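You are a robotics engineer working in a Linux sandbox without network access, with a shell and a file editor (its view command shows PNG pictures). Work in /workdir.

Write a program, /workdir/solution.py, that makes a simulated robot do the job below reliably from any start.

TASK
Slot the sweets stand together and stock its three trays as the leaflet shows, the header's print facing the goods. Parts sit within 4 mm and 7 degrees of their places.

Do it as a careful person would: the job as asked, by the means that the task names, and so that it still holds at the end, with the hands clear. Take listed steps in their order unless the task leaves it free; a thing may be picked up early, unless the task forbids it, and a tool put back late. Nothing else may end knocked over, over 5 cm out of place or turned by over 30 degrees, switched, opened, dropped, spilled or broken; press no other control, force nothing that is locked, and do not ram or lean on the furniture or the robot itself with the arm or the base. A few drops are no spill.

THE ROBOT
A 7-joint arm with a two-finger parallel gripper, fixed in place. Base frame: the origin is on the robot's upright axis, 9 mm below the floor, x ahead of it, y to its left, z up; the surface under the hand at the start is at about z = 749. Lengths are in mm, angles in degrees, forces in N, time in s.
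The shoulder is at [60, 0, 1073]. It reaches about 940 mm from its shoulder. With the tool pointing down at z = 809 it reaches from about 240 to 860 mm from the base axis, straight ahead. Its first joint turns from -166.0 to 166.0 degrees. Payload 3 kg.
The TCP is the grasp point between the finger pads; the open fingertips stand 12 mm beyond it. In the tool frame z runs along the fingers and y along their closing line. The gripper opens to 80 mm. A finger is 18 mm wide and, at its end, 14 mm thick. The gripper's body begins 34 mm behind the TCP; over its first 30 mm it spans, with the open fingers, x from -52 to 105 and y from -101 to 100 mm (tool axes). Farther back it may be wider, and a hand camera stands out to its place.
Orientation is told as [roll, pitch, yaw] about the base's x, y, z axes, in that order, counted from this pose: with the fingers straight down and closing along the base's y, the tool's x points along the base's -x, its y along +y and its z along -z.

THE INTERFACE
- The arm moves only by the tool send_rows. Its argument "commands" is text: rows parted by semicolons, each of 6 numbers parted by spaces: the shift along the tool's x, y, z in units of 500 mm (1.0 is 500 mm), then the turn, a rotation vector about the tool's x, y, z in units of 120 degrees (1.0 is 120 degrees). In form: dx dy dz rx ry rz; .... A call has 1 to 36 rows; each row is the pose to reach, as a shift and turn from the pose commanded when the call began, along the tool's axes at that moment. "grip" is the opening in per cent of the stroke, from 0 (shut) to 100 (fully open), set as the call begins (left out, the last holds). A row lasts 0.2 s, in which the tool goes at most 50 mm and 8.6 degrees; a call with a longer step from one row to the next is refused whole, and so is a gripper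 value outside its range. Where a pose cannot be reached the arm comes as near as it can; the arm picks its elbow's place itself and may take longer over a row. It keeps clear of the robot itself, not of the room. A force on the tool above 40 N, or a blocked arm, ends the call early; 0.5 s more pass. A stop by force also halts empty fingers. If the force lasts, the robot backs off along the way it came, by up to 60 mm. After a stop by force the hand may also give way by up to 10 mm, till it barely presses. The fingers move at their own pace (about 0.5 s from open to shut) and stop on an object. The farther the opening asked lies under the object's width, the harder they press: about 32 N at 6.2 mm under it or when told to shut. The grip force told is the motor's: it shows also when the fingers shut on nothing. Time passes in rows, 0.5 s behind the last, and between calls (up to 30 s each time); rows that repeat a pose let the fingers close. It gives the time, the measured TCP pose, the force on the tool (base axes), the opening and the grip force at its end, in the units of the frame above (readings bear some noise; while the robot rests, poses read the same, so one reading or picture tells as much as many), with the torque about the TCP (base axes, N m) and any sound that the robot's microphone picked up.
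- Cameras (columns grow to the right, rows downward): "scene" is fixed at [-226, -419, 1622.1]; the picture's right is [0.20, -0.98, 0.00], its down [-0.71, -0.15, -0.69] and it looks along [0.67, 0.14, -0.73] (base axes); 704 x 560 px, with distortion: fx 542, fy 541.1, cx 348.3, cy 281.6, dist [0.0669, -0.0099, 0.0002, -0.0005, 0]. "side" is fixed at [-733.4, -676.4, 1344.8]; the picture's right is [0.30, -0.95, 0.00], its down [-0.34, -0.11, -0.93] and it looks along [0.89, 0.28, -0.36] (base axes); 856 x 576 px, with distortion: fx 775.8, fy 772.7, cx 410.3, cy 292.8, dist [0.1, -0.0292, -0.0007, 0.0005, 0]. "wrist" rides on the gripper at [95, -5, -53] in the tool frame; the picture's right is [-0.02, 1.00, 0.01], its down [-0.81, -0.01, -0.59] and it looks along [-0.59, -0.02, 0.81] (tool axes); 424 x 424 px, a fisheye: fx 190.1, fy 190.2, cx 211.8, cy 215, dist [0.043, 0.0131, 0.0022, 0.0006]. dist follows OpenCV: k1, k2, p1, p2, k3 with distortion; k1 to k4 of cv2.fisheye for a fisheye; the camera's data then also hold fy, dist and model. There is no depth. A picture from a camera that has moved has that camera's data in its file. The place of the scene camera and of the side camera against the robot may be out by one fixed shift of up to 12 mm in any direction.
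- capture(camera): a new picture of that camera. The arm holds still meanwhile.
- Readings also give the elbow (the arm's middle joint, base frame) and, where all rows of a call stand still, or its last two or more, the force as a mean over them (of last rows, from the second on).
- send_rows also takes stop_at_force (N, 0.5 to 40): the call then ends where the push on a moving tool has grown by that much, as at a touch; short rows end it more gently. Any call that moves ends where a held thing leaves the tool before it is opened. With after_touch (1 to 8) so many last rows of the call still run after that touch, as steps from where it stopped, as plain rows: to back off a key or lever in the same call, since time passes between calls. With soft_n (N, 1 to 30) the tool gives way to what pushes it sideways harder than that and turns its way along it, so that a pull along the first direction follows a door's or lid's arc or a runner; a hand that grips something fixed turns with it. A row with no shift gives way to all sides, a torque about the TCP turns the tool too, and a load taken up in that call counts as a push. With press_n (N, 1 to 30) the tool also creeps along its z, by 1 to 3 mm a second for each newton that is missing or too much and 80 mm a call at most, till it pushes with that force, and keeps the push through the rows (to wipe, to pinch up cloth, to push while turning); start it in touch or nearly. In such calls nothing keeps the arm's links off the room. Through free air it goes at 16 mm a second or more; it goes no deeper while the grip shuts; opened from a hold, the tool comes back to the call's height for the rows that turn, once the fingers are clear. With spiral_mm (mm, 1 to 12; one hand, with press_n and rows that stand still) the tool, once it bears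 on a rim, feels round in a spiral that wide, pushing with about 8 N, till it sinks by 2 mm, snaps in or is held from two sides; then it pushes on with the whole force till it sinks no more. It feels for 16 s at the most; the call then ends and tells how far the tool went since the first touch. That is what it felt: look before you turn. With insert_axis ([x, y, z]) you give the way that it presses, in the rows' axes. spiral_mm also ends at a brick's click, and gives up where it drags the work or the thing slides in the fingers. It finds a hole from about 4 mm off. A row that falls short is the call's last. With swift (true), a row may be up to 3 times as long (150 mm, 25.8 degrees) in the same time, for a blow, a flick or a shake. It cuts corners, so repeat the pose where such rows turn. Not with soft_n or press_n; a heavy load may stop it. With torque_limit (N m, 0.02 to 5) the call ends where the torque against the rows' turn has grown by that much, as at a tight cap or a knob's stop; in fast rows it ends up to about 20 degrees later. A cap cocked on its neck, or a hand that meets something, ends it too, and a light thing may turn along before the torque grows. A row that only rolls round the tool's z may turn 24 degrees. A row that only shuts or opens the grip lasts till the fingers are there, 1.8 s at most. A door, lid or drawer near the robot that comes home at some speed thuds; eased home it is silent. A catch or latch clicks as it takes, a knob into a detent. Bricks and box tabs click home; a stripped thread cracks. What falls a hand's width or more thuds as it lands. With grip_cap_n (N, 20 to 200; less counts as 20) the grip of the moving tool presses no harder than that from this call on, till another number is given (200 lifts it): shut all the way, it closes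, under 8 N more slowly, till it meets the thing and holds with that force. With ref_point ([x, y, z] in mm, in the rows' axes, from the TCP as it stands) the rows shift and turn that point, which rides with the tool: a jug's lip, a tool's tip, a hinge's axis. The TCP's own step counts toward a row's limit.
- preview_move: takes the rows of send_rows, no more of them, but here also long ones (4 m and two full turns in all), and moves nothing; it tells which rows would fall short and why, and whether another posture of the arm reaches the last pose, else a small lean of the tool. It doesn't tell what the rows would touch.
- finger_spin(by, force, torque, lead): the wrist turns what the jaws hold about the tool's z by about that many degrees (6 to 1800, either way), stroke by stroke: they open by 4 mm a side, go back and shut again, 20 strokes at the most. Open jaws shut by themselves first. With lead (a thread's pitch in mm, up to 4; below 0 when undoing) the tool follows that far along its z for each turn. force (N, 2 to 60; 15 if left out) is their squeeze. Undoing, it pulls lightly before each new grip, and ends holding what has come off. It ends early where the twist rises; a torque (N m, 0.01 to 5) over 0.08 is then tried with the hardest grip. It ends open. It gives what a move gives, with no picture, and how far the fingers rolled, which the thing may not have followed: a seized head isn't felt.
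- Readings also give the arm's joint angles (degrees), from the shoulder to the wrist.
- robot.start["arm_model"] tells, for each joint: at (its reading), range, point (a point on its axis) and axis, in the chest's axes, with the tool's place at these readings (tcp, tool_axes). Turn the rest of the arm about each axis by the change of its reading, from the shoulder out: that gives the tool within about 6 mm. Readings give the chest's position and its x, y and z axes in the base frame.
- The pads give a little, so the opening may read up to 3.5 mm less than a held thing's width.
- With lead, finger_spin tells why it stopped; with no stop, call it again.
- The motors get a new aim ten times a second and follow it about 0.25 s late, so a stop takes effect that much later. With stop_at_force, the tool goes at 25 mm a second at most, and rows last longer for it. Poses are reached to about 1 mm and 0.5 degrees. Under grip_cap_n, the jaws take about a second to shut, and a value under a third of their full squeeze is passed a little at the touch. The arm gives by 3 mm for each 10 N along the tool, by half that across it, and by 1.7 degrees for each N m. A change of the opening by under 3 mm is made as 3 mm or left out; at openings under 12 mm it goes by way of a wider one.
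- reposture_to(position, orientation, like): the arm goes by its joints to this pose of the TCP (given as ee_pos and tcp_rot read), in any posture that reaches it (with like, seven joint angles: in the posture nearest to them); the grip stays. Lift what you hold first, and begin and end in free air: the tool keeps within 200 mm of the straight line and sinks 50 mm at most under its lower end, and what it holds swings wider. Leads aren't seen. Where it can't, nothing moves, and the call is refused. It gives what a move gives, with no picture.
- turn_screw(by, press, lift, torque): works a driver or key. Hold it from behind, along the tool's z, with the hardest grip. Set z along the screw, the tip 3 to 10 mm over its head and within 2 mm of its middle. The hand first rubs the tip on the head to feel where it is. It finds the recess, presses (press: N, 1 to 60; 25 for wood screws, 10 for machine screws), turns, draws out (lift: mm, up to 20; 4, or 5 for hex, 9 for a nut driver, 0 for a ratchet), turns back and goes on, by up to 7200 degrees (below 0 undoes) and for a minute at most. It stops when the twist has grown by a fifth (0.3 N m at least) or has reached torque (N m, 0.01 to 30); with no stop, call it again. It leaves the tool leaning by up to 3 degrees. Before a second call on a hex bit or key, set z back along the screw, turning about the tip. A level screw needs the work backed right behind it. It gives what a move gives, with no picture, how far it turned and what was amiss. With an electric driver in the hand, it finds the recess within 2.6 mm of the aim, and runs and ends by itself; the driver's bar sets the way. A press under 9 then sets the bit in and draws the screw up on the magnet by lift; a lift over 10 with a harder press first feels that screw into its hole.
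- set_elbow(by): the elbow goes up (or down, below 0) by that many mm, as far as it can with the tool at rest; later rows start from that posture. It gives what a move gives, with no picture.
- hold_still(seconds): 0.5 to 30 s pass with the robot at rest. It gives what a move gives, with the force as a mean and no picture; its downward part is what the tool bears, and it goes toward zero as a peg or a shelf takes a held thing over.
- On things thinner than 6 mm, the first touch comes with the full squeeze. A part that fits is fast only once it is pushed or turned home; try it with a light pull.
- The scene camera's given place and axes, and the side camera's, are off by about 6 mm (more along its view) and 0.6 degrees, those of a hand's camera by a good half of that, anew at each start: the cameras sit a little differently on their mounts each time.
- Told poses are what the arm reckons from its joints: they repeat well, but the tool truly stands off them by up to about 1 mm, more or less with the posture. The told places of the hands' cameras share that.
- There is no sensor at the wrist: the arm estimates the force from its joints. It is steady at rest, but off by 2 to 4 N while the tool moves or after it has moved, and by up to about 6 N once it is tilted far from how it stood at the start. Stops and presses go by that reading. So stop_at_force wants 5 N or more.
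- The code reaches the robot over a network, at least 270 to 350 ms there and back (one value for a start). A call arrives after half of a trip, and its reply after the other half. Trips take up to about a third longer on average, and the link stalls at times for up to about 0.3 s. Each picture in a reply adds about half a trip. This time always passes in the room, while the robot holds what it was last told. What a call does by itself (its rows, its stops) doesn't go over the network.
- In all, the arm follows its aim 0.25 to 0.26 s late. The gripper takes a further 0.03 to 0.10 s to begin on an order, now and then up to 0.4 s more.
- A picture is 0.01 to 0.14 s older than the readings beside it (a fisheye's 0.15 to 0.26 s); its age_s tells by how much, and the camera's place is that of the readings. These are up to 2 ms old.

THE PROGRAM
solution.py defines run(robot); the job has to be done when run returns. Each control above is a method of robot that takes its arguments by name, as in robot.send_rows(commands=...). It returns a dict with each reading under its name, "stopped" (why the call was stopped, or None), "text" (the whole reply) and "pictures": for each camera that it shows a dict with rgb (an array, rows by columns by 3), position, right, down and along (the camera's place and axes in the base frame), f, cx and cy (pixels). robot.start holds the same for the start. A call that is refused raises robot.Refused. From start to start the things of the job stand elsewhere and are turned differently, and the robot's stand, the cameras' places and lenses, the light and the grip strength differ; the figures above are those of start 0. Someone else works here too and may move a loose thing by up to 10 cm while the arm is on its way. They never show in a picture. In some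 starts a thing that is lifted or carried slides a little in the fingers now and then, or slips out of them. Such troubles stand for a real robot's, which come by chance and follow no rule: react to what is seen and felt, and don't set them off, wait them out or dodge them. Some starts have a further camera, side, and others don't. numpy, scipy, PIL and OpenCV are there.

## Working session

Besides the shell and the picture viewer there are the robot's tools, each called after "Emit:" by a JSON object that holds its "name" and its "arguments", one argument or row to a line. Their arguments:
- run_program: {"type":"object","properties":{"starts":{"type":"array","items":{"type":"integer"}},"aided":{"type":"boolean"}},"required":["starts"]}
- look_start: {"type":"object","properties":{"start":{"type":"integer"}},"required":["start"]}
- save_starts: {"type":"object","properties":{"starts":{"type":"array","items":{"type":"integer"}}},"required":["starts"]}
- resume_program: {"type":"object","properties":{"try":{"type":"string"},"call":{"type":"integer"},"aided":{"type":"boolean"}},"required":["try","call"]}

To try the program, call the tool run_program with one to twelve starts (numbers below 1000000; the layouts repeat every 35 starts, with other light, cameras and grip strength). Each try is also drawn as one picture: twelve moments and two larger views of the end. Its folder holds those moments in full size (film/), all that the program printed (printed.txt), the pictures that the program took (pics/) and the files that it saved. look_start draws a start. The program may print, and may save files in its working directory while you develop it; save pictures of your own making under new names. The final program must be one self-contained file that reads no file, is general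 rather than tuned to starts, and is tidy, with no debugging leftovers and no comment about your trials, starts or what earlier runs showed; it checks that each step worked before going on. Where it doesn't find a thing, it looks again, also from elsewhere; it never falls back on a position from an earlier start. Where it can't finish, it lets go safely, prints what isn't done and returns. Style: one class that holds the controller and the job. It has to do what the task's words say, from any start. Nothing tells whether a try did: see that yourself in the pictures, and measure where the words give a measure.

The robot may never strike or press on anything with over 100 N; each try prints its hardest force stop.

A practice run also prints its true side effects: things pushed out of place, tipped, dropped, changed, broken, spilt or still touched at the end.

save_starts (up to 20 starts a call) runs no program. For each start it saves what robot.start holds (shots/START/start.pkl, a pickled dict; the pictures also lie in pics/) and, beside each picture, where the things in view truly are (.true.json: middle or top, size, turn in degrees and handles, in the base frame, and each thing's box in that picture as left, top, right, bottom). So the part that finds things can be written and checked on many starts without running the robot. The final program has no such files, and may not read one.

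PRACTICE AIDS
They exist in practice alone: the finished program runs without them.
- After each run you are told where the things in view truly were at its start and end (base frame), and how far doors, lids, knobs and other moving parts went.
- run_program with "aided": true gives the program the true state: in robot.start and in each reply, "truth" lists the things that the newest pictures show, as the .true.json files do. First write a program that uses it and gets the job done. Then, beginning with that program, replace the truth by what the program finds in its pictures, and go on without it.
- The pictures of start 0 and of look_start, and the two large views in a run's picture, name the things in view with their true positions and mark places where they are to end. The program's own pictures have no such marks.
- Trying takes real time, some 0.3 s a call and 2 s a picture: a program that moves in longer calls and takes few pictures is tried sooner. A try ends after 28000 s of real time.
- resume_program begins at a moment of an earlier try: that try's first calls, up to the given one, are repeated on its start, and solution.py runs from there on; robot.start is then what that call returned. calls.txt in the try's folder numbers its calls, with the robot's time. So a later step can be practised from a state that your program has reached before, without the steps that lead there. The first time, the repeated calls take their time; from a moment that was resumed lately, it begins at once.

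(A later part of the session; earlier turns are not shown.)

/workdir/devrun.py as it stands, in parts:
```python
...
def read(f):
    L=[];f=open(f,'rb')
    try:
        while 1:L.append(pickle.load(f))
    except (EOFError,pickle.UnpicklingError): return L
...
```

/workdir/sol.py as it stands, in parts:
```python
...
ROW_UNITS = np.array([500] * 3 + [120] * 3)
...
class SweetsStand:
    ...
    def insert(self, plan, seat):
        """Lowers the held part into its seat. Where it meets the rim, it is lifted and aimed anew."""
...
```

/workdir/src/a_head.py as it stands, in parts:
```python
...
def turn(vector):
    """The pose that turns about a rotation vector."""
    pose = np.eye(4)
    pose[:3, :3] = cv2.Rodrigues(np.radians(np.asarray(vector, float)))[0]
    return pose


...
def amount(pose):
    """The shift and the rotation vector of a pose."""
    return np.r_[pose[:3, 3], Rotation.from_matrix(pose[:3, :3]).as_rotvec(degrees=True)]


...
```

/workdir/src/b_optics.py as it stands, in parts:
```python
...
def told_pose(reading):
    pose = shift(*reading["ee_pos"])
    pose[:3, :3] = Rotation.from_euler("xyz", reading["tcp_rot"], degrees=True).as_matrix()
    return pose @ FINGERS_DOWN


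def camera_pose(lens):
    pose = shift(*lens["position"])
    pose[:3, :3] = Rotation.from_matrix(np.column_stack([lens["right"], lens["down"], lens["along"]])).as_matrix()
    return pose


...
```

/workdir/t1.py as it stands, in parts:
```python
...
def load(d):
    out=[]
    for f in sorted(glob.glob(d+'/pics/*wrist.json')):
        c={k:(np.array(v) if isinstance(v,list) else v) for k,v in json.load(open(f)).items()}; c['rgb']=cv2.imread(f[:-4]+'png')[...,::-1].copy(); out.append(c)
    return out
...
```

Emit:
{"name": "run_program", "arguments": {
  "starts": [1],
  "aided": true
}}

```text
start 1: the program ran to its end; ended at 80 s after 47 calls; force stops 0; side effects: none; picture: runs/010_start1/film.png
truly, at the start (base frame, mm): side board middle [712.0, 428.0, 833.0], turned 34.0 degrees; side board middle [739.0, 447.0, 833.0], turned 34.0 degrees; white stand tray middle [400.0, 507.0, 753.0], turned -71.0 degrees; mint gum pack middle [763.0, 104.0, 772.0], turned -37.0 degrees; mint gum pack middle [560.0, -359.0, 772.0], turned 134.0 degrees; lemon drop pack middle [752.0, -6.0, 772.0], turned -13.0 degrees; cherry drop pack middle [575.0, -28.0, 772.0], turned -1.0 degrees; cherry drop pack middle [726.0, -388.0, 772.0], turned 67.0 degrees; black stand tray middle [325.0, 454.0, 753.0], turned -77.0 degrees; hazelnut tube middle [511.0, -171.0, 779.0], turned 53.0 degrees; peanut tube middle [748.0, -292.0, 779.0], turned 61.0 degrees; raisin tube middle [494.0, -77.0, 779.0], turned -138.0 degrees; peanut tube middle [569.0, -81.0, 779.0], turned -7.0 degrees; hazelnut tube middle [658.0, -234.0, 779.0], turned -48.0 degrees; brown stand tray middle [521.0, 505.0, 753.0], turned -92.0 degrees; rose delight pack middle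 [660.0, -65.0, 779.0], turned -136.0 degrees
truly, at the end (base frame, mm): side board middle [712.0, 428.0, 833.0], turned 34.0 degrees; side board middle [739.0, 447.0, 833.0], turned 34.0 degrees; white stand tray middle [400.0, 507.0, 753.0], turned -71.0 degrees; mint gum pack middle [763.0, 104.0, 772.0], turned -37.0 degrees; mint gum pack middle [560.0, -359.0, 772.0], turned 134.0 degrees; lemon drop pack middle [752.0, -6.0, 772.0], turned -13.0 degrees; cherry drop pack middle [575.0, -28.0, 772.0], turned -1.0 degrees; cherry drop pack middle [726.0, -388.0, 772.0], turned 67.0 degrees; black stand tray middle [325.0, 454.0, 753.0], turned -77.0 degrees; hazelnut tube middle [511.0, -171.0, 779.0], turned 53.0 degrees; peanut tube middle [748.0, -292.0, 779.0], turned 61.0 degrees; raisin tube middle [494.0, -77.0, 779.0], turned -138.0 degrees; peanut tube middle [569.0, -81.0, 779.0], turned -7.0 degrees; hazelnut tube middle [658.0, -234.0, 779.0], turned -48.0 degrees; brown stand tray middle [521.0, 505.0, 753.0], turned -92.0 degrees; rose delight pack middle [660.0, -65.0, 779.0], turned -136.0 degrees
```

```bash
cd /workdir; cat runs/010*/out.txt
```

```text
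start [-0.4, -0.4, 0.1, 0.0, 0.0, 0.0] 1.7 [-1.2, 0.2, 0.2] 
down2 [0.3, -0.4, 0.3, 0.0, 0.0, 0.0] 3.0 [-1.2, 1.2, 1.5] 
down2 [-0.1, -0.5, -0.4, 0.0, 0.0, 0.0] 4.3 [-1.7, 1.0, 1.5] 
down2 [-0.1, -0.4, 0.2, 0.0, 0.0, 0.0] 5.6 [-1.6, 0.5, 0.7] 
down2 [0.1, -0.5, 0.2, 0.0, 0.0, 0.0] 6.9 [-0.5, 1.0, 0.1] 
down2 [0.1, -0.1, 0.1, 0.0, 0.0, 0.0] 8.1 [0.2, 0.5, -0.9] 
down2 [-0.1, -0.5, 0.1, 0.0, 0.0, 0.0] 9.4 [-0.8, 0.8, 0.8] 
down2 [0.2, -0.5, 0.0, 0.0, 0.0, 0.0] 10.7 [-0.7, 1.1, 1.6] 
down2 [0.0, -0.5, -0.1, 0.0, 0.0, 0.0] 12.0 [1.1, 0.5, 0.4] 
zero [0.0, -0.5, -0.2, 0.0, 0.0, 0.0] 13.3 [1.1, 0.5, 0.4] 
zero [0.0, -0.5, -0.2, 0.0, 0.0, 0.0] 14.6 [1.1, 0.5, 0.4] 
zero [0.0, -0.5, -0.1, 0.0, 0.0, 0.0] 15.9 [1.0, 0.4, 0.5] 
zero [0.0, -0.5, -0.2, 0.0, 0.0, 0.0] 17.2 [1.1, 0.5, 0.5] 
down.2 [0.0, -0.5, -0.3, 0.0, 0.0, 0.0] 18.5 [1.1, 0.5, 0.5] 
down.2 [-0.1, -0.3, 0.3, 0.0, 0.0, 0.0] 19.8 [-0.4, 0.0, 1.1] 
down.2 [-0.1, -0.3, -0.0, 0.0, 0.0, 0.0] 21.1 [-0.4, 0.1, 1.2] 
down.2 [-0.1, -0.3, -0.2, 0.0, 0.0, 0.0] 22.4 [-0.4, 0.0, 1.2] 
down.2 [-0.1, -0.3, -0.4, 0.0, 0.0, 0.0] 23.7 [-0.4, 0.1, 1.1] 
down.2 [-0.1, -0.3, -0.6, 0.0, 0.0, 0.0] 24.9 [-0.4, 0.1, 1.2] 
down.2 [-0.2, -0.5, 0.4, 0.0, 0.0, 0.0] 26.3 [-1.7, 0.7, 0.4] 
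down.2 [-0.2, -0.5, 0.1, 0.0, 0.0, 0.0] 27.6 [-1.6, 0.7, 0.4] 
side.3 [-0.2, -0.8, 0.1, 0.0, 0.0, 0.0] 28.8 [-1.6, 0.7, 0.3] 
side.3 [-0.1, -0.0, 0.4, 0.0, 0.0, 0.0] 30.1 [-0.3, 0.0, 0.1] 
side.3 [-0.1, -0.3, 0.3, 0.0, 0.0, 0.0] 31.4 [-0.4, 0.0, 0.2] 
side.3 [-0.1, -0.6, 0.3, 0.0, 0.0, 0.0] 32.7 [-0.4, 0.0, 0.2] 
side.3 [-0.2, 0.1, 0.3, 0.0, 0.0, 0.0] 34.0 [-1.4, 1.0, -1.1] 
side.3 [-0.3, -0.2, 0.1, 0.0, 0.0, 0.0] 35.2 [-1.5, 1.0, -1.0] 
side.3 [-0.3, -0.5, 0.2, 0.0, 0.0, 0.0] 36.5 [-1.5, 1.0, -0.9] 
side.3 [-0.3, -0.8, 0.2, 0.0, 0.0, 0.0] 37.9 [-1.4, 1.0, -1.0] 
force [-0.4, -0.1, 0.6, 0.0, 0.0, 0.0] 39.3 [-0.2, 1.3, 1.5] 
force [-0.3, -0.0, -0.2, 0.0, 0.0, 0.0] 40.8 [-1.3, 1.5, 1.6] 
force [-0.3, 0.1, 0.1, 0.0, 0.0, 0.0] 42.4 [0.8, 0.0, -1.8] 
force [-0.1, 0.2, -0.1, 0.0, 0.0, 0.0] 43.9 [0.2, 1.1, 0.3] 
force [-0.3, -0.0, -0.2, 0.0, 0.0, 0.0] 45.4 [-0.9, 0.9, 1.2] 
force [-0.4, 0.1, 0.5, 0.0, 0.0, 0.0] 46.8 [-0.2, -0.6, -0.3] 
long [0.1, -0.3, 0.3, 0.0, 0.0, 0.0] 50.5 [-0.5, 0.8, -0.6] 
long [-0.1, -0.2, 0.1, 0.0, 0.0, 0.0] 54.2 [-1.7, -1.1, 1.0] 
long [-0.1, -0.0, -0.0, 0.0, 0.0, 0.0] 57.9 [0.4, 2.4, 0.4] 
long [-0.2, 0.1, -0.1, 0.0, 0.0, 0.0] 61.6 [0.2, 1.4, 0.6] 
up20 [0.2, -0.1, 0.2, 0.0, 0.0, 0.0] 63.1 [-0.1, 1.4, -2.4] 
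down20 [0.0, 0.1, 0.2, 0.0, 0.0, 0.0] 66.2 [0.6, -0.5, 0.3] 
up20 [0.0, -0.3, 0.3, 0.0, 0.0, 0.0] 67.7 [-1.3, 0.6, -0.7] 
down20 [0.0, -0.4, -0.2, 0.0, 0.0, 0.0] 70.7 [-1.3, 1.1, 0.4] 
up20 [0.2, -0.4, 0.5, 0.0, 0.0, 0.0] 72.2 [-0.1, 0.4, -2.2] 
down20 [0.0, -0.2, 0.5, 0.0, 0.0, 0.0] 75.3 [1.4, -0.3, -0.6] 
up20 [0.0, -0.5, 0.4, 0.0, 0.0, 0.0] 76.8 [0.3, 1.4, -1.2] 
down20 [0.0, -0.1, -0.1, 0.0, 0.0, 0.0] 79.8 [-1.0, 2.6, 0.4] 
```

```bash
cd /workdir; cat > t9.py <<'E'
from off import *
L=read('runs/009_start3/log.pkl')
mount=inv(told_pose(L[0][2]))@camera_pose(L[0][2]['pictures']['wrist'])
for n in range(33,50):
    m,k,o=L[n]
    if m=='capture':
        T=camera_pose(o['pictures']['wrist'])@inv(mount)
        print(n,'cam',np.r_[T[:3,3],Rotation.from_matrix((T@FINGERS_DOWN)[:3,:3]).as_euler('xyz',degrees=True)].round(2), list(o.keys()) if n==36 else '')
    else: print(n,o['ee_pos'],o['tcp_rot'],o['ft_force'],o['ft_torque'],{a:b for a,b in k.items() if a!='commands'},(np.array(k['commands'].split(';')[-1].split(),float)*ROW_UNITS).round(2))
print(L[46][2]['text']);print(L[70][2]['text'])
print(L[49][2]['truth'][:2])
E
python t9.py
```

```text
33 [305.5, -792.0, 947.1] [-0.1, -14.9, -72.6] [0.3, -1.6, 0.3] [0.1, 0.1, 0.09] {'grip': np.float64(22.417974091323742)} [ 0.  0.  0.  0. -0. -0.]
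34 [682.4, -416.5, 951.0] [-3.8, -5.4, 0.0] [-0.1, -3.0, 0.0] [0.24, 0.04, -0.04] {} [237.6  471.02 -67.75  -9.78   6.09 -72.07]
35 [746.9, -61.1, 953.4] [-0.2, 0.0, 53.5] [0.2, -2.6, -1.1] [0.3, 0.04, 0.07] {} [-65.48 354.74 -18.73  -5.79   3.22 -53.64]
36 cam [ 7.4685e+02 -6.1350e+01  9.5329e+02 -2.1000e-01  2.0000e-02  5.3430e+01] ['stopped', 'text', 'taken', 'truth', 'pictures']
37 [745.9, -61.4, 908.2] [-0.2, 0.0, 54.0] [-0.2, -3.1, 0.5] [0.26, 0.17, 0.26] {'stop_at_force': 9} [ 5.5e-01  6.6e-01  4.5e+01 -3.0e-02 -0.0e+00 -2.6e-01]
38 [745.8, -61.3, 908.2] [-0.1, 0.0, 54.0] [-0.3, -3.0, 0.7] [0.27, 0.19, 0.23] {'grip': 0.0, 'grip_cap_n': 200} [-0. -0.  0. -0. -0.  0.]
39 [745.4, -61.1, 933.1] [-0.1, 0.0, 54.0] [1.5, -1.3, -2.0] [0.08, 0.1, -0.05] {} [-0.0e+00 -2.0e-02 -2.5e+01 -0.0e+00  0.0e+00 -0.0e+00]
40 [458.5, -142.3, 991.5] [0.0, -0.2, 135.9] [0.6, -0.8, -1.7] [0.11, 0.22, -0.09] {} [ 2.3488e+02  1.8454e+02 -5.8100e+01 -4.0000e-02 -3.0000e-02 -8.1870e+01]
41 [437.8, -143.3, 941.1] [-0.1, -0.2, 141.8] [-0.4, -0.7, 1.5] [0.09, 0.21, 0.15] {} [-1.427e+01  1.463e+01  5.024e+01 -0.000e+00  3.000e-02 -5.840e+00]
42 cam [ 4.3811e+02 -1.4341e+02  9.4109e+02 -9.0000e-02 -1.8000e-01  1.4173e+02] 
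43 [437.9, -143.2, 941.2] [0.3, 0.1, 141.7] [-1.3, -1.0, 1.2] [0.07, 0.07, 0.11] {} [ 0.2  -0.58  0.01 -0.1   0.09 -0.03]
44 [438.6, -143.2, 925.5] [0.3, 0.1, 141.8] [-1.5, -1.3, 0.4] [0.03, -0.08, 0.37] {'stop_at_force': 9} [-2.000e-02 -1.200e-01  1.602e+01  3.000e-02 -1.000e-02 -1.000e-02]
45 cam [ 4.3875e+02 -1.4296e+02  9.2534e+02  2.5000e-01  1.5000e-01  1.4173e+02] 
46 [438.0, -142.5, 907.7] [0.1, 0.7, 141.5] [-4.1, -0.4, 6.1] [-0.06, -0.58, -0.06] {'stop_at_force': 10} [-5.400e-01 -2.800e-01  1.951e+01 -2.000e-02  1.000e-02 -1.000e-02]
47 [438.0, -142.1, 907.6] [0.2, 0.7, 141.5] [-1.9, -1.9, 0.5] [0.07, -0.28, 0.08] {'grip': np.float64(19.917974091323742)} [ 0.  0.  0. -0. -0.  0.]
48 [438.1, -142.2, 950.9] [0.2, 0.0, 142.0] [-0.3, 0.1, -1.1] [0.08, 0.09, -0.06] {} [  0.2    0.11 -45.    -0.     0.     0.  ]
49 cam [ 4.3822e+02 -1.4210e+02  9.5056e+02  2.0000e-01  7.0000e-02  1.4192e+02] 
t: 127.1
ee_pos: [438.0, -142.5, 907.7]
tcp_rot: [0.1, 0.7, 141.5]
ft_force: [-4.1, -0.4, 6.1]
ft_torque: [-0.06, -0.58, -0.06]
width: 5.9
finger_force: 38.1
joint angles: [-13.1, -7.3, -7.8, 155.5, -2.5, 31.1, -160.2]
elbow: [96.9, -20.0, 1396.8]
joints allow a turn about the tool's z of: [280.0, -50.0]
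chest position: [-0.3, 0.1, 1073.0]
chest axes: [[1.0, 0.0, 0.0002], [0.0, 1.0, -0.0001], [-0.0002, 0.0001, 1.0]]
t: 178.7
ee_pos: [483.3, -183.4, 849.7]
tcp_rot: [0.1, -26.1, 141.3]
ft_force: [0.8, -1.7, 2.2]
ft_torque: [-0.01, 0.02, 0.02]
width: 5.9
finger_force: 37.6
joint angles: [-65.8, 25.8, 40.7, 125.4, -11.8, 61.1, -157.4]
elbow: [188.9, -155.0, 1329.8]
joints allow a turn about the tool's z of: [290.0, -80.0]
chest position: [-0.1, 0.0, 1073.0]
chest axes: [[1.0, 0.0, 0.0], [0.0, 1.0, 0.0], [0.0, 0.0, 1.0]]
stopped in row 3: the force on the tool changed by as much as was asked; the commanded pose now lies on the row's line, as far along as the tool got
[{'name': 'side board', 'centre': [673.0, -102.0, 827.0], 'size': [6.0, 178.0, 178.0], 'yaw': -36.0, 'tilt': 0, 'foot_top_z': [738.0, 916.0]}, {'name': 'side board', 'centre': [504.0, -191.0, 832.0], 'size': [6.0, 178.0, 178.0], 'yaw': 51.0, 'tilt': 4, 'foot_top_z': [737.0, 927.0]}]
```

```bash
cd /workdir; cat >> off.py <<'E'
def track(d,names=('board','tray')):
    """changes of the true places during an aided run"""
    L=read(glob.glob('/workdir/runs/'+d+'*')[0]+'/log.pkl');seen=set()
    for n,(m,k,o) in enumerate(L):
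        for t in o.get('truth') or []:
            key=(t['name'],tuple(t['centre']),t['yaw'],t['tilt'],tuple(t['foot_top_z']))
            if key not in seen and any(x in t['name'] for x in names):
                seen.add(key)
                if n>30: print(n,*key)
E
cat > t9.py <<'E'
from off import *
track('009_start1',('board','white','black'))
for d in ['009_start1','009_start3']:
    L=read('runs/%s/log.pkl'%d)
    P=np.array([o['ee_pos'] for m,k,o in L if m=='send_rows' and not o['stopped'] and 'grip' not in k])-L[0][2]['ee_pos']
    for seg in np.array_split(P,4):
        z=np.exp(2j*np.pi*seg).mean(0);print(len(seg),abs(z).round(2),(np.angle(z)/2/np.pi).round(2))
E
python t9.py
```

```text
37 side board (712.0, 429.0, 833.0) 34.0 0 (748.0, 919.0)
38 side board (675.0, 414.0, 835.0) 18.0 0 (749.0, 920.0)
38 side board (707.0, 426.0, 833.0) 19.0 0 (748.0, 919.0)
39 side board (675.0, 415.0, 833.0) 18.0 0 (748.0, 919.0)
45 side board (675.0, 414.0, 833.0) 18.0 0 (748.0, 919.0)
46 side board (675.0, 414.0, 858.0) 18.0 0 (773.0, 943.0)
47 side board (612.0, 71.0, 917.0) -87.0 0 (831.0, 1002.0)
48 side board (607.0, 59.0, 866.0) -93.0 0 (781.0, 952.0)
49 side board (608.0, 59.0, 866.0) -93.0 0 (781.0, 952.0)
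50 side board (607.0, 58.0, 866.0) -93.0 0 (781.0, 952.0)
51 side board (607.0, 58.0, 850.0) -93.0 0 (765.0, 935.0)
53 side board (605.0, 58.0, 839.0) -93.0 3 (749.0, 929.0)
54 side board (605.0, 56.0, 839.0) -93.0 4 (749.0, 929.0)
63 side board (707.0, 426.0, 859.0) 18.0 0 (773.0, 944.0)
64 side board (640.0, 322.0, 928.0) -59.0 8 (831.0, 1024.0)
65 side board (615.0, 290.0, 866.0) -93.0 0 (780.0, 952.0)
67 side board (614.0, 289.0, 866.0) -93.0 0 (780.0, 951.0)
68 side board (614.0, 290.0, 850.0) -93.0 0 (764.0, 936.0)
69 side board (614.0, 289.0, 850.0) -93.0 0 (764.0, 936.0)
70 side board (603.0, 56.0, 839.0) -93.0 4 (749.0, 929.0)
70 side board (614.0, 289.0, 841.0) -93.0 2 (753.0, 929.0)
71 side board (615.0, 290.0, 839.0) -93.0 3 (750.0, 928.0)
83 white stand tray (400.0, 506.0, 778.0) -71.0 0 (768.0, 788.0)
84 white stand tray (542.0, 178.0, 831.0) -93.0 0 (821.0, 841.0)
87 side board (603.0, 55.0, 839.0) -93.0 4 (749.0, 929.0)
87 side board (614.0, 292.0, 839.0) -93.0 3 (750.0, 928.0)
87 white stand tray (543.0, 178.0, 801.0) -93.0 2 (785.0, 816.0)
88 side board (614.0, 291.0, 839.0) -93.0 3 (750.0, 928.0)
88 white stand tray (543.0, 178.0, 801.0) -93.0 3 (785.0, 816.0)
89 side board (603.0, 56.0, 839.0) -92.0 4 (749.0, 929.0)
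89 side board (611.0, 288.0, 838.0) -92.0 2 (751.0, 926.0)
89 white stand tray (542.0, 177.0, 798.0) -92.0 3 (781.0, 815.0)
90 side board (611.0, 289.0, 838.0) -92.0 2 (751.0, 926.0)
90 white stand tray (542.0, 177.0, 803.0) -92.0 3 (786.0, 820.0)
92 side board (602.0, 59.0, 839.0) -92.0 3 (749.0, 928.0)
92 side board (608.0, 293.0, 838.0) -92.0 2 (751.0, 925.0)
92 white stand tray (540.0, 178.0, 791.0) -92.0 1 (780.0, 803.0)
93 side board (598.0, 61.0, 834.0) -92.0 1 (748.0, 919.0)
93 side board (605.0, 293.0, 834.0) -92.0 2 (747.0, 921.0)
93 white stand tray (540.0, 179.0, 783.0) -92.0 0 (772.0, 793.0)
94 white stand tray (540.0, 179.0, 782.0) -92.0 1 (772.0, 793.0)
103 black stand tray (326.0, 454.0, 753.0) -77.0 0 (743.0, 763.0)
104 black stand tray (325.0, 454.0, 778.0) -77.0 0 (768.0, 788.0)
105 black stand tray (590.0, 176.0, 858.0) -92.0 0 (848.0, 869.0)
107 black stand tray (590.0, 176.0, 858.0) -92.0 0 (847.0, 869.0)
108 white stand tray (540.0, 178.0, 782.0) -92.0 1 (772.0, 793.0)
108 black stand tray (590.0, 176.0, 827.0) -92.0 0 (817.0, 838.0)
109 black stand tray (590.0, 176.0, 827.0) -92.0 0 (816.0, 838.0)
110 side board (599.0, 61.0, 832.0) -92.0 1 (747.0, 918.0)
110 side board (607.0, 294.0, 832.0) -92.0 2 (747.0, 918.0)
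110 white stand tray (540.0, 178.0, 782.0) -92.0 0 (772.0, 792.0)
110 black stand tray (590.0, 177.0, 822.0) -92.0 1 (808.0, 835.0)
111 side board (599.0, 60.0, 832.0) -92.0 1 (747.0, 918.0)
111 white stand tray (541.0, 178.0, 782.0) -92.0 0 (772.0, 792.0)
111 black stand tray (590.0, 176.0, 826.0) -92.0 1 (814.0, 839.0)
113 black stand tray (590.0, 175.0, 823.0) -91.0 0 (813.0, 833.0)
114 black stand tray (590.0, 175.0, 827.0) -91.0 0 (817.0, 838.0)
115 black stand tray (590.0, 175.0, 827.0) -91.0 0 (817.0, 837.0)
116 side board (599.0, 60.0, 832.0) -92.0 0 (747.0, 918.0)
116 black stand tray (590.0, 176.0, 822.0) -92.0 1 (811.0, 834.0)
117 black stand tray (590.0, 175.0, 826.0) -92.0 1 (815.0, 837.0)
119 side board (599.0, 59.0, 832.0) -92.0 0 (747.0, 918.0)
119 black stand tray (592.0, 175.0, 823.0) -92.0 1 (812.0, 834.0)
120 black stand tray (591.0, 175.0, 827.0) -92.0 1 (816.0, 838.0)
121 black stand tray (592.0, 175.0, 827.0) -92.0 1 (815.0, 838.0)
122 black stand tray (590.0, 175.0, 822.0) -92.0 1 (810.0, 834.0)
123 black stand tray (590.0, 175.0, 826.0) -92.0 1 (814.0, 837.0)
125 side board (600.0, 59.0, 832.0) -92.0 0 (747.0, 918.0)
125 side board (607.0, 293.0, 832.0) -92.0 2 (747.0, 918.0)
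125 black stand tray (592.0, 175.0, 823.0) -92.0 0 (813.0, 834.0)
126 black stand tray (592.0, 175.0, 828.0) -92.0 1 (817.0, 839.0)
127 black stand tray (592.0, 174.0, 828.0) -92.0 1 (817.0, 839.0)
128 black stand tray (592.0, 175.0, 823.0) -92.0 0 (811.0, 834.0)
129 black stand tray (591.0, 175.0, 826.0) -91.0 1 (814.0, 839.0)
130 black stand tray (591.0, 175.0, 826.0) -91.0 1 (814.0, 838.0)
131 side board (600.0, 59.0, 832.0) -92.0 1 (747.0, 918.0)
131 white stand tray (541.0, 177.0, 782.0) -92.0 0 (772.0, 792.0)
131 black stand tray (591.0, 175.0, 822.0) -92.0 1 (810.0, 834.0)
132 black stand tray (590.0, 175.0, 826.0) -91.0 1 (814.0, 837.0)
134 side board (601.0, 58.0, 832.0) -92.0 1 (747.0, 918.0)
134 white stand tray (542.0, 177.0, 782.0) -92.0 0 (772.0, 792.0)
134 black stand tray (592.0, 174.0, 823.0) -91.0 0 (812.0, 834.0)
135 black stand tray (592.0, 174.0, 827.0) -91.0 0 (816.0, 838.0)
136 black stand tray (592.0, 174.0, 827.0) -91.0 0 (816.0, 837.0)
137 side board (602.0, 59.0, 832.0) -92.0 1 (747.0, 918.0)
137 side board (608.0, 293.0, 832.0) -91.0 2 (747.0, 918.0)
137 white stand tray (543.0, 177.0, 782.0) -91.0 0 (772.0, 792.0)
137 black stand tray (593.0, 175.0, 823.0) -92.0 1 (812.0, 834.0)
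138 side board (602.0, 58.0, 832.0) -92.0 1 (747.0, 918.0)
138 black stand tray (593.0, 174.0, 826.0) -91.0 1 (815.0, 838.0)
140 side board (602.0, 59.0, 832.0) -91.0 0 (747.0, 918.0)
140 side board (608.0, 292.0, 832.0) -91.0 1 (747.0, 918.0)
140 black stand tray (592.0, 176.0, 822.0) -91.0 1 (810.0, 833.0)
141 black stand tray (592.0, 175.0, 826.0) -91.0 1 (814.0, 838.0)
143 side board (608.0, 293.0, 832.0) -91.0 1 (747.0, 918.0)
143 black stand tray (593.0, 172.0, 823.0) -91.0 0 (813.0, 834.0)
144 black stand tray (593.0, 172.0, 827.0) -91.0 0 (817.0, 838.0)
146 side board (605.0, 60.0, 832.0) -91.0 0 (747.0, 918.0)
146 side board (608.0, 291.0, 832.0) -91.0 0 (747.0, 918.0)
146 white stand tray (544.0, 176.0, 782.0) -91.0 0 (772.0, 792.0)
146 black stand tray (594.0, 176.0, 810.0) -91.0 0 (800.0, 820.0)
163 side board (609.0, 292.0, 832.0) -91.0 1 (747.0, 918.0)
169 black stand tray (594.0, 175.0, 810.0) -91.0 0 (800.0, 820.0)
172 white stand tray (544.0, 177.0, 782.0) -91.0 0 (772.0, 792.0)
175 side board (605.0, 60.0, 832.0) -91.0 1 (747.0, 918.0)
178 side board (605.0, 59.0, 832.0) -91.0 0 (747.0, 918.0)
181 white stand tray (545.0, 177.0, 782.0) -91.0 0 (772.0, 792.0)
182 side board (609.0, 293.0, 832.0) -91.0 1 (747.0, 918.0)
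213 white stand tray (545.0, 176.0, 782.0) -91.0 0 (772.0, 792.0)
216 side board (609.0, 291.0, 832.0) -91.0 1 (747.0, 918.0)
225 side board (609.0, 291.0, 832.0) -91.0 0 (747.0, 918.0)
231 side board (606.0, 59.0, 832.0) -91.0 0 (747.0, 918.0)
231 side board (611.0, 292.0, 832.0) -91.0 1 (747.0, 918.0)
231 white stand tray (546.0, 177.0, 782.0) -91.0 0 (772.0, 792.0)
231 black stand tray (596.0, 176.0, 810.0) -91.0 0 (800.0, 820.0)
234 side board (606.0, 60.0, 832.0) -91.0 1 (747.0, 918.0)
234 side board (611.0, 293.0, 832.0) -91.0 2 (747.0, 918.0)
235 side board (606.0, 61.0, 832.0) -91.0 1 (747.0, 918.0)
235 white stand tray (547.0, 177.0, 782.0) -91.0 0 (772.0, 792.0)
236 side board (606.0, 60.0, 832.0) -91.0 0 (747.0, 918.0)
236 side board (611.0, 293.0, 832.0) -91.0 1 (747.0, 918.0)
275 side board (607.0, 60.0, 832.0) -91.0 0 (747.0, 918.0)
275 side board (612.0, 293.0, 832.0) -91.0 1 (747.0, 918.0)
277 side board (612.0, 292.0, 832.0) -91.0 1 (747.0, 918.0)
310 side board (607.0, 59.0, 832.0) -91.0 0 (747.0, 918.0)
313 side board (612.0, 291.0, 832.0) -91.0 0 (747.0, 918.0)
313 black stand tray (596.0, 175.0, 810.0) -91.0 0 (800.0, 820.0)
322 black stand tray (597.0, 176.0, 810.0) -91.0 0 (800.0, 820.0)
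325 side board (612.0, 291.0, 832.0) -91.0 1 (747.0, 918.0)
38 [0.12 0.33 0.15] [-0.22 -0.35  0.22]
38 [0.03 0.25 0.22] [ 0.04 -0.26  0.3 ]
37 [0.25 0.19 0.12] [-0.04 -0.1  -0.03]
37 [0.13 0.22 0.29] [ 0.43 -0.47 -0.14]
14 [0.32 0.19 0.17] [-0.33  0.31 -0.3 ]
14 [0.11 0.32 0.17] [ 0.06 -0.33 -0.08]
13 [0.28 0.17 0.34] [-0.48 -0.2  -0.02]
13 [0.57 0.26 0.36] [ 0.23 -0.16  0.25]
```

```bash
cd /workdir; cat > solution.py <<'E'
import sys; sys.path.insert(0,'/workdir')
from devrun import *
def run(robot):
    sys.stdout=open('out.txt','w',buffering=1)
    aim=told_pose(robot.start);last=aim;L=[]
    def go(d,n=1,extra=1,tag='',**k):
        nonlocal aim,last
        d=np.array(d,float);goal=turn(d[3:])@aim;goal[:3,3]=aim[:3,3]+d[:3];d=amount(inv(aim)@goal)
        rows=[d*(i+1)/n for i in range(n)];rows+=rows[-1:]*extra
        r=robot.send_rows(commands='; '.join(' '.join('%.7f'%v for v in x/ROW_UNITS) for x in rows),**k)
        aim=goal;T=told_pose(r)
        f=lambda A,B:np.r_[(A-B)[:3,3],amount(A@inv(B))[3:]]
        L.append((tag,f(T,aim),f(T,last),r['chest position']));last=T
    go([100,0,-30,0,0,30],6,tag='start');go([0,0,0,10,-20,0],6,tag='start')
    for i in range(16): go([.25,0,0,0,0,0],tag='x')
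    for i in range(16): go([.25,.11,0,0,0,0],tag='xy')
    for i in range(16): go([0,0,0,0,0,.12],tag='rz')
    for i in range(16): go([0,0,0,.12,.05,0],tag='rxy')
    for i in range(16): go([0.13,0,-5*(-1)**i,0,0,.06],3,tag='zig')
    pickle.dump(L,open('L.pkl','wb'))
E
```

```text
(no output)
```

Emit:
{"name": "run_program", "arguments": {
  "starts": [1],
  "aided": true
}}

```text
start 1: the program ran to its end; ended at 115 s after 82 calls; force stops 0; side effects: none; picture: runs/011_start1/film.png
truly, at the start (base frame, mm): side board middle [712.0, 428.0, 833.0], turned 34.0 degrees; side board middle [739.0, 447.0, 833.0], turned 34.0 degrees; white stand tray middle [400.0, 507.0, 753.0], turned -71.0 degrees; mint gum pack middle [763.0, 104.0, 772.0], turned -37.0 degrees; mint gum pack middle [560.0, -359.0, 772.0], turned 134.0 degrees; lemon drop pack middle [752.0, -6.0, 772.0], turned -13.0 degrees; cherry drop pack middle [575.0, -28.0, 772.0], turned -1.0 degrees; cherry drop pack middle [726.0, -388.0, 772.0], turned 67.0 degrees; black stand tray middle [325.0, 454.0, 753.0], turned -77.0 degrees; hazelnut tube middle [511.0, -171.0, 779.0], turned 53.0 degrees; peanut tube middle [748.0, -292.0, 779.0], turned 61.0 degrees; raisin tube middle [494.0, -77.0, 779.0], turned -138.0 degrees; peanut tube middle [569.0, -81.0, 779.0], turned -7.0 degrees; hazelnut tube middle [658.0, -234.0, 779.0], turned -48.0 degrees; brown stand tray middle [521.0, 505.0, 753.0], turned -92.0 degrees; rose delight pack middle [660.0, -65.0, 779.0], turned -136.0 degrees
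truly, at the end (base frame, mm): side board middle [712.0, 428.0, 833.0], turned 34.0 degrees; side board middle [739.0, 447.0, 833.0], turned 34.0 degrees; white stand tray middle [400.0, 507.0, 753.0], turned -71.0 degrees; mint gum pack middle [763.0, 104.0, 772.0], turned -37.0 degrees; mint gum pack middle [560.0, -359.0, 772.0], turned 134.0 degrees; lemon drop pack middle [752.0, -6.0, 772.0], turned -13.0 degrees; cherry drop pack middle [575.0, -28.0, 772.0], turned -1.0 degrees; cherry drop pack middle [726.0, -388.0, 772.0], turned 67.0 degrees; black stand tray middle [325.0, 454.0, 753.0], turned -77.0 degrees; hazelnut tube middle [511.0, -171.0, 779.0], turned 53.0 degrees; peanut tube middle [748.0, -292.0, 779.0], turned 61.0 degrees; raisin tube middle [494.0, -77.0, 779.0], turned -138.0 degrees; peanut tube middle [569.0, -81.0, 779.0], turned -7.0 degrees; hazelnut tube middle [658.0, -234.0, 779.0], turned -48.0 degrees; brown stand tray middle [521.0, 505.0, 753.0], turned -92.0 degrees; rose delight pack middle [660.0, -65.0, 779.0], turned -136.0 degrees
```

```bash
cd /workdir; python -c "
import pickle,glob,numpy as np
for i,(t,e,d,c) in enumerate(pickle.load(open(glob.glob('runs/011*/L.pkl')[0],'rb'))):
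    if abs(d).max()>.22: print(i,t,'err',' '.join('%5.1f'%x for x in e),'  step',' '.join('%5.1f'%x for x in d))
"
```

```text
0 start err   0.7  -0.4  -0.6   0.1   0.1   0.2   step 100.7  -0.4 -30.6   0.1   0.0  30.2
1 start err  -0.2   0.0  -0.1  -0.1  -0.2  -0.1   step  -0.9   0.4   0.5   9.8 -20.2  -0.2
3 x err   0.7  -0.4  -0.5  -0.2  -0.1  -0.0   step   1.2  -0.4  -0.2  -0.0  -0.0  -0.0
8 x err   0.4  -0.3  -0.1  -0.2  -0.1  -0.0   step   1.0   0.1   0.3  -0.0  -0.0  -0.0
12 x err   0.1   0.2  -0.1  -0.2  -0.1  -0.0   step   0.8   0.5   0.0  -0.0  -0.0  -0.0
16 x err   0.4   0.4  -0.3  -0.2  -0.1  -0.0   step   1.4   0.2  -0.2  -0.0  -0.0  -0.0
20 xy err   0.4  -0.2  -0.3  -0.2  -0.1  -0.0   step   1.0  -0.3  -0.1  -0.0  -0.0  -0.0
21 xy err   0.1   0.7  -0.2  -0.2  -0.1  -0.0   step   0.0   1.0   0.1  -0.0  -0.0  -0.0
24 xy err   0.4   0.0  -0.3  -0.2  -0.1  -0.0   step   1.0  -0.2  -0.2  -0.0  -0.0  -0.0
26 xy err  -0.1   1.0  -0.3  -0.2  -0.1  -0.0   step   0.1   1.2  -0.1  -0.0  -0.0  -0.0
28 xy err   0.6   0.8  -0.2  -0.2  -0.1  -0.0   step   1.1   0.1   0.0  -0.0  -0.0  -0.0
33 xy err   0.7   0.2   0.0  -0.2  -0.1  -0.0   step   1.3  -0.2   0.0  -0.0  -0.0  -0.0
36 rz err   0.7   0.7   0.1  -0.2  -0.1   0.1   step   0.1   0.5   0.1  -0.0   0.0   0.5
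40 rz err   0.7   0.6   0.1  -0.2  -0.1   0.1   step   0.0  -0.1  -0.1  -0.0   0.0   0.5
44 rz err   0.7   0.6   0.1  -0.2  -0.1   0.1   step   0.0  -0.1  -0.1  -0.0  -0.0   0.5
49 rz err   0.8   0.5   0.2  -0.2  -0.1   0.0   step   0.0  -0.1   0.0   0.0  -0.0   0.5
51 rxy err   0.4   0.9   0.2   0.2   0.2  -0.0   step  -0.4   0.3   0.0   0.5   0.3  -0.0
55 rxy err   0.5   0.8   0.2   0.2  -0.0   0.1   step   0.1  -0.1   0.1   0.6  -0.0   0.1
58 rxy err   0.5   0.8   0.1  -0.1   0.3   0.1   step   0.1   0.0   0.0   0.0   0.5   0.0
60 rxy err   0.5   0.6   0.1   0.2   0.0   0.1   step   0.0  -0.2   0.0   0.5  -0.1   0.1
64 rxy err   0.3   0.8   0.1   0.1   0.2  -0.0   step  -0.2   0.1   0.0   0.4   0.4  -0.1
66 zig err   0.1   0.9  -0.1  -0.0   0.2   0.0   step  -0.1   0.0  -5.1  -0.0   0.0  -0.0
67 zig err  -0.2   1.0   0.2  -0.0   0.2  -0.0   step  -0.1   0.1   5.3  -0.0   0.0  -0.0
68 zig err  -0.2   1.0  -0.1  -0.0   0.2  -0.1   step   0.1   0.0  -5.3  -0.0   0.0  -0.0
69 zig err   0.7   1.0  -0.5  -0.0   0.2  -0.2   step   1.0   0.0   4.6  -0.0   0.0  -0.0
70 zig err   0.5   1.0  -0.6  -0.0   0.2  -0.2   step  -0.1   0.0  -5.1  -0.0   0.0  -0.0
71 zig err   0.2   0.8  -0.4  -0.0   0.2   0.2   step  -0.1  -0.2   5.2  -0.0   0.0   0.5
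72 zig err   0.2   1.0   0.1  -0.0   0.2   0.2   step   0.1   0.2  -4.5   0.0   0.0  -0.0
73 zig err  -0.0   0.9  -0.4  -0.0   0.2   0.1   step  -0.1  -0.1   4.5   0.0   0.0  -0.0
74 zig err   0.6   0.6   0.2  -0.0   0.2  -0.1   step   0.8  -0.3  -4.4  -0.0   0.0  -0.1
75 zig err   0.4   0.7   0.3  -0.0   0.2  -0.0   step  -0.1   0.1   5.1   0.0  -0.0   0.1
76 zig err   0.2   0.8   0.1  -0.0   0.2  -0.1   step  -0.1   0.1  -5.2   0.0   0.0  -0.0
77 zig err  -0.2   0.8  -0.5  -0.0   0.2  -0.1   step  -0.2   0.0   4.4   0.0   0.0  -0.0
78 zig err  -0.2   0.7  -0.6  -0.0   0.2  -0.2   step   0.1  -0.1  -5.1   0.0   0.0  -0.0
79 zig err   0.6   0.7   0.0  -0.0   0.2   0.2   step   0.9   0.0   5.6  -0.0   0.0   0.5
80 zig err   0.2   0.9  -0.2  -0.0   0.2   0.2   step  -0.3   0.2  -5.2  -0.0   0.0  -0.0
81 zig err  -0.1   0.8  -0.4  -0.0   0.2   0.1   step  -0.1  -0.1   4.8  -0.0   0.0  -0.0
```

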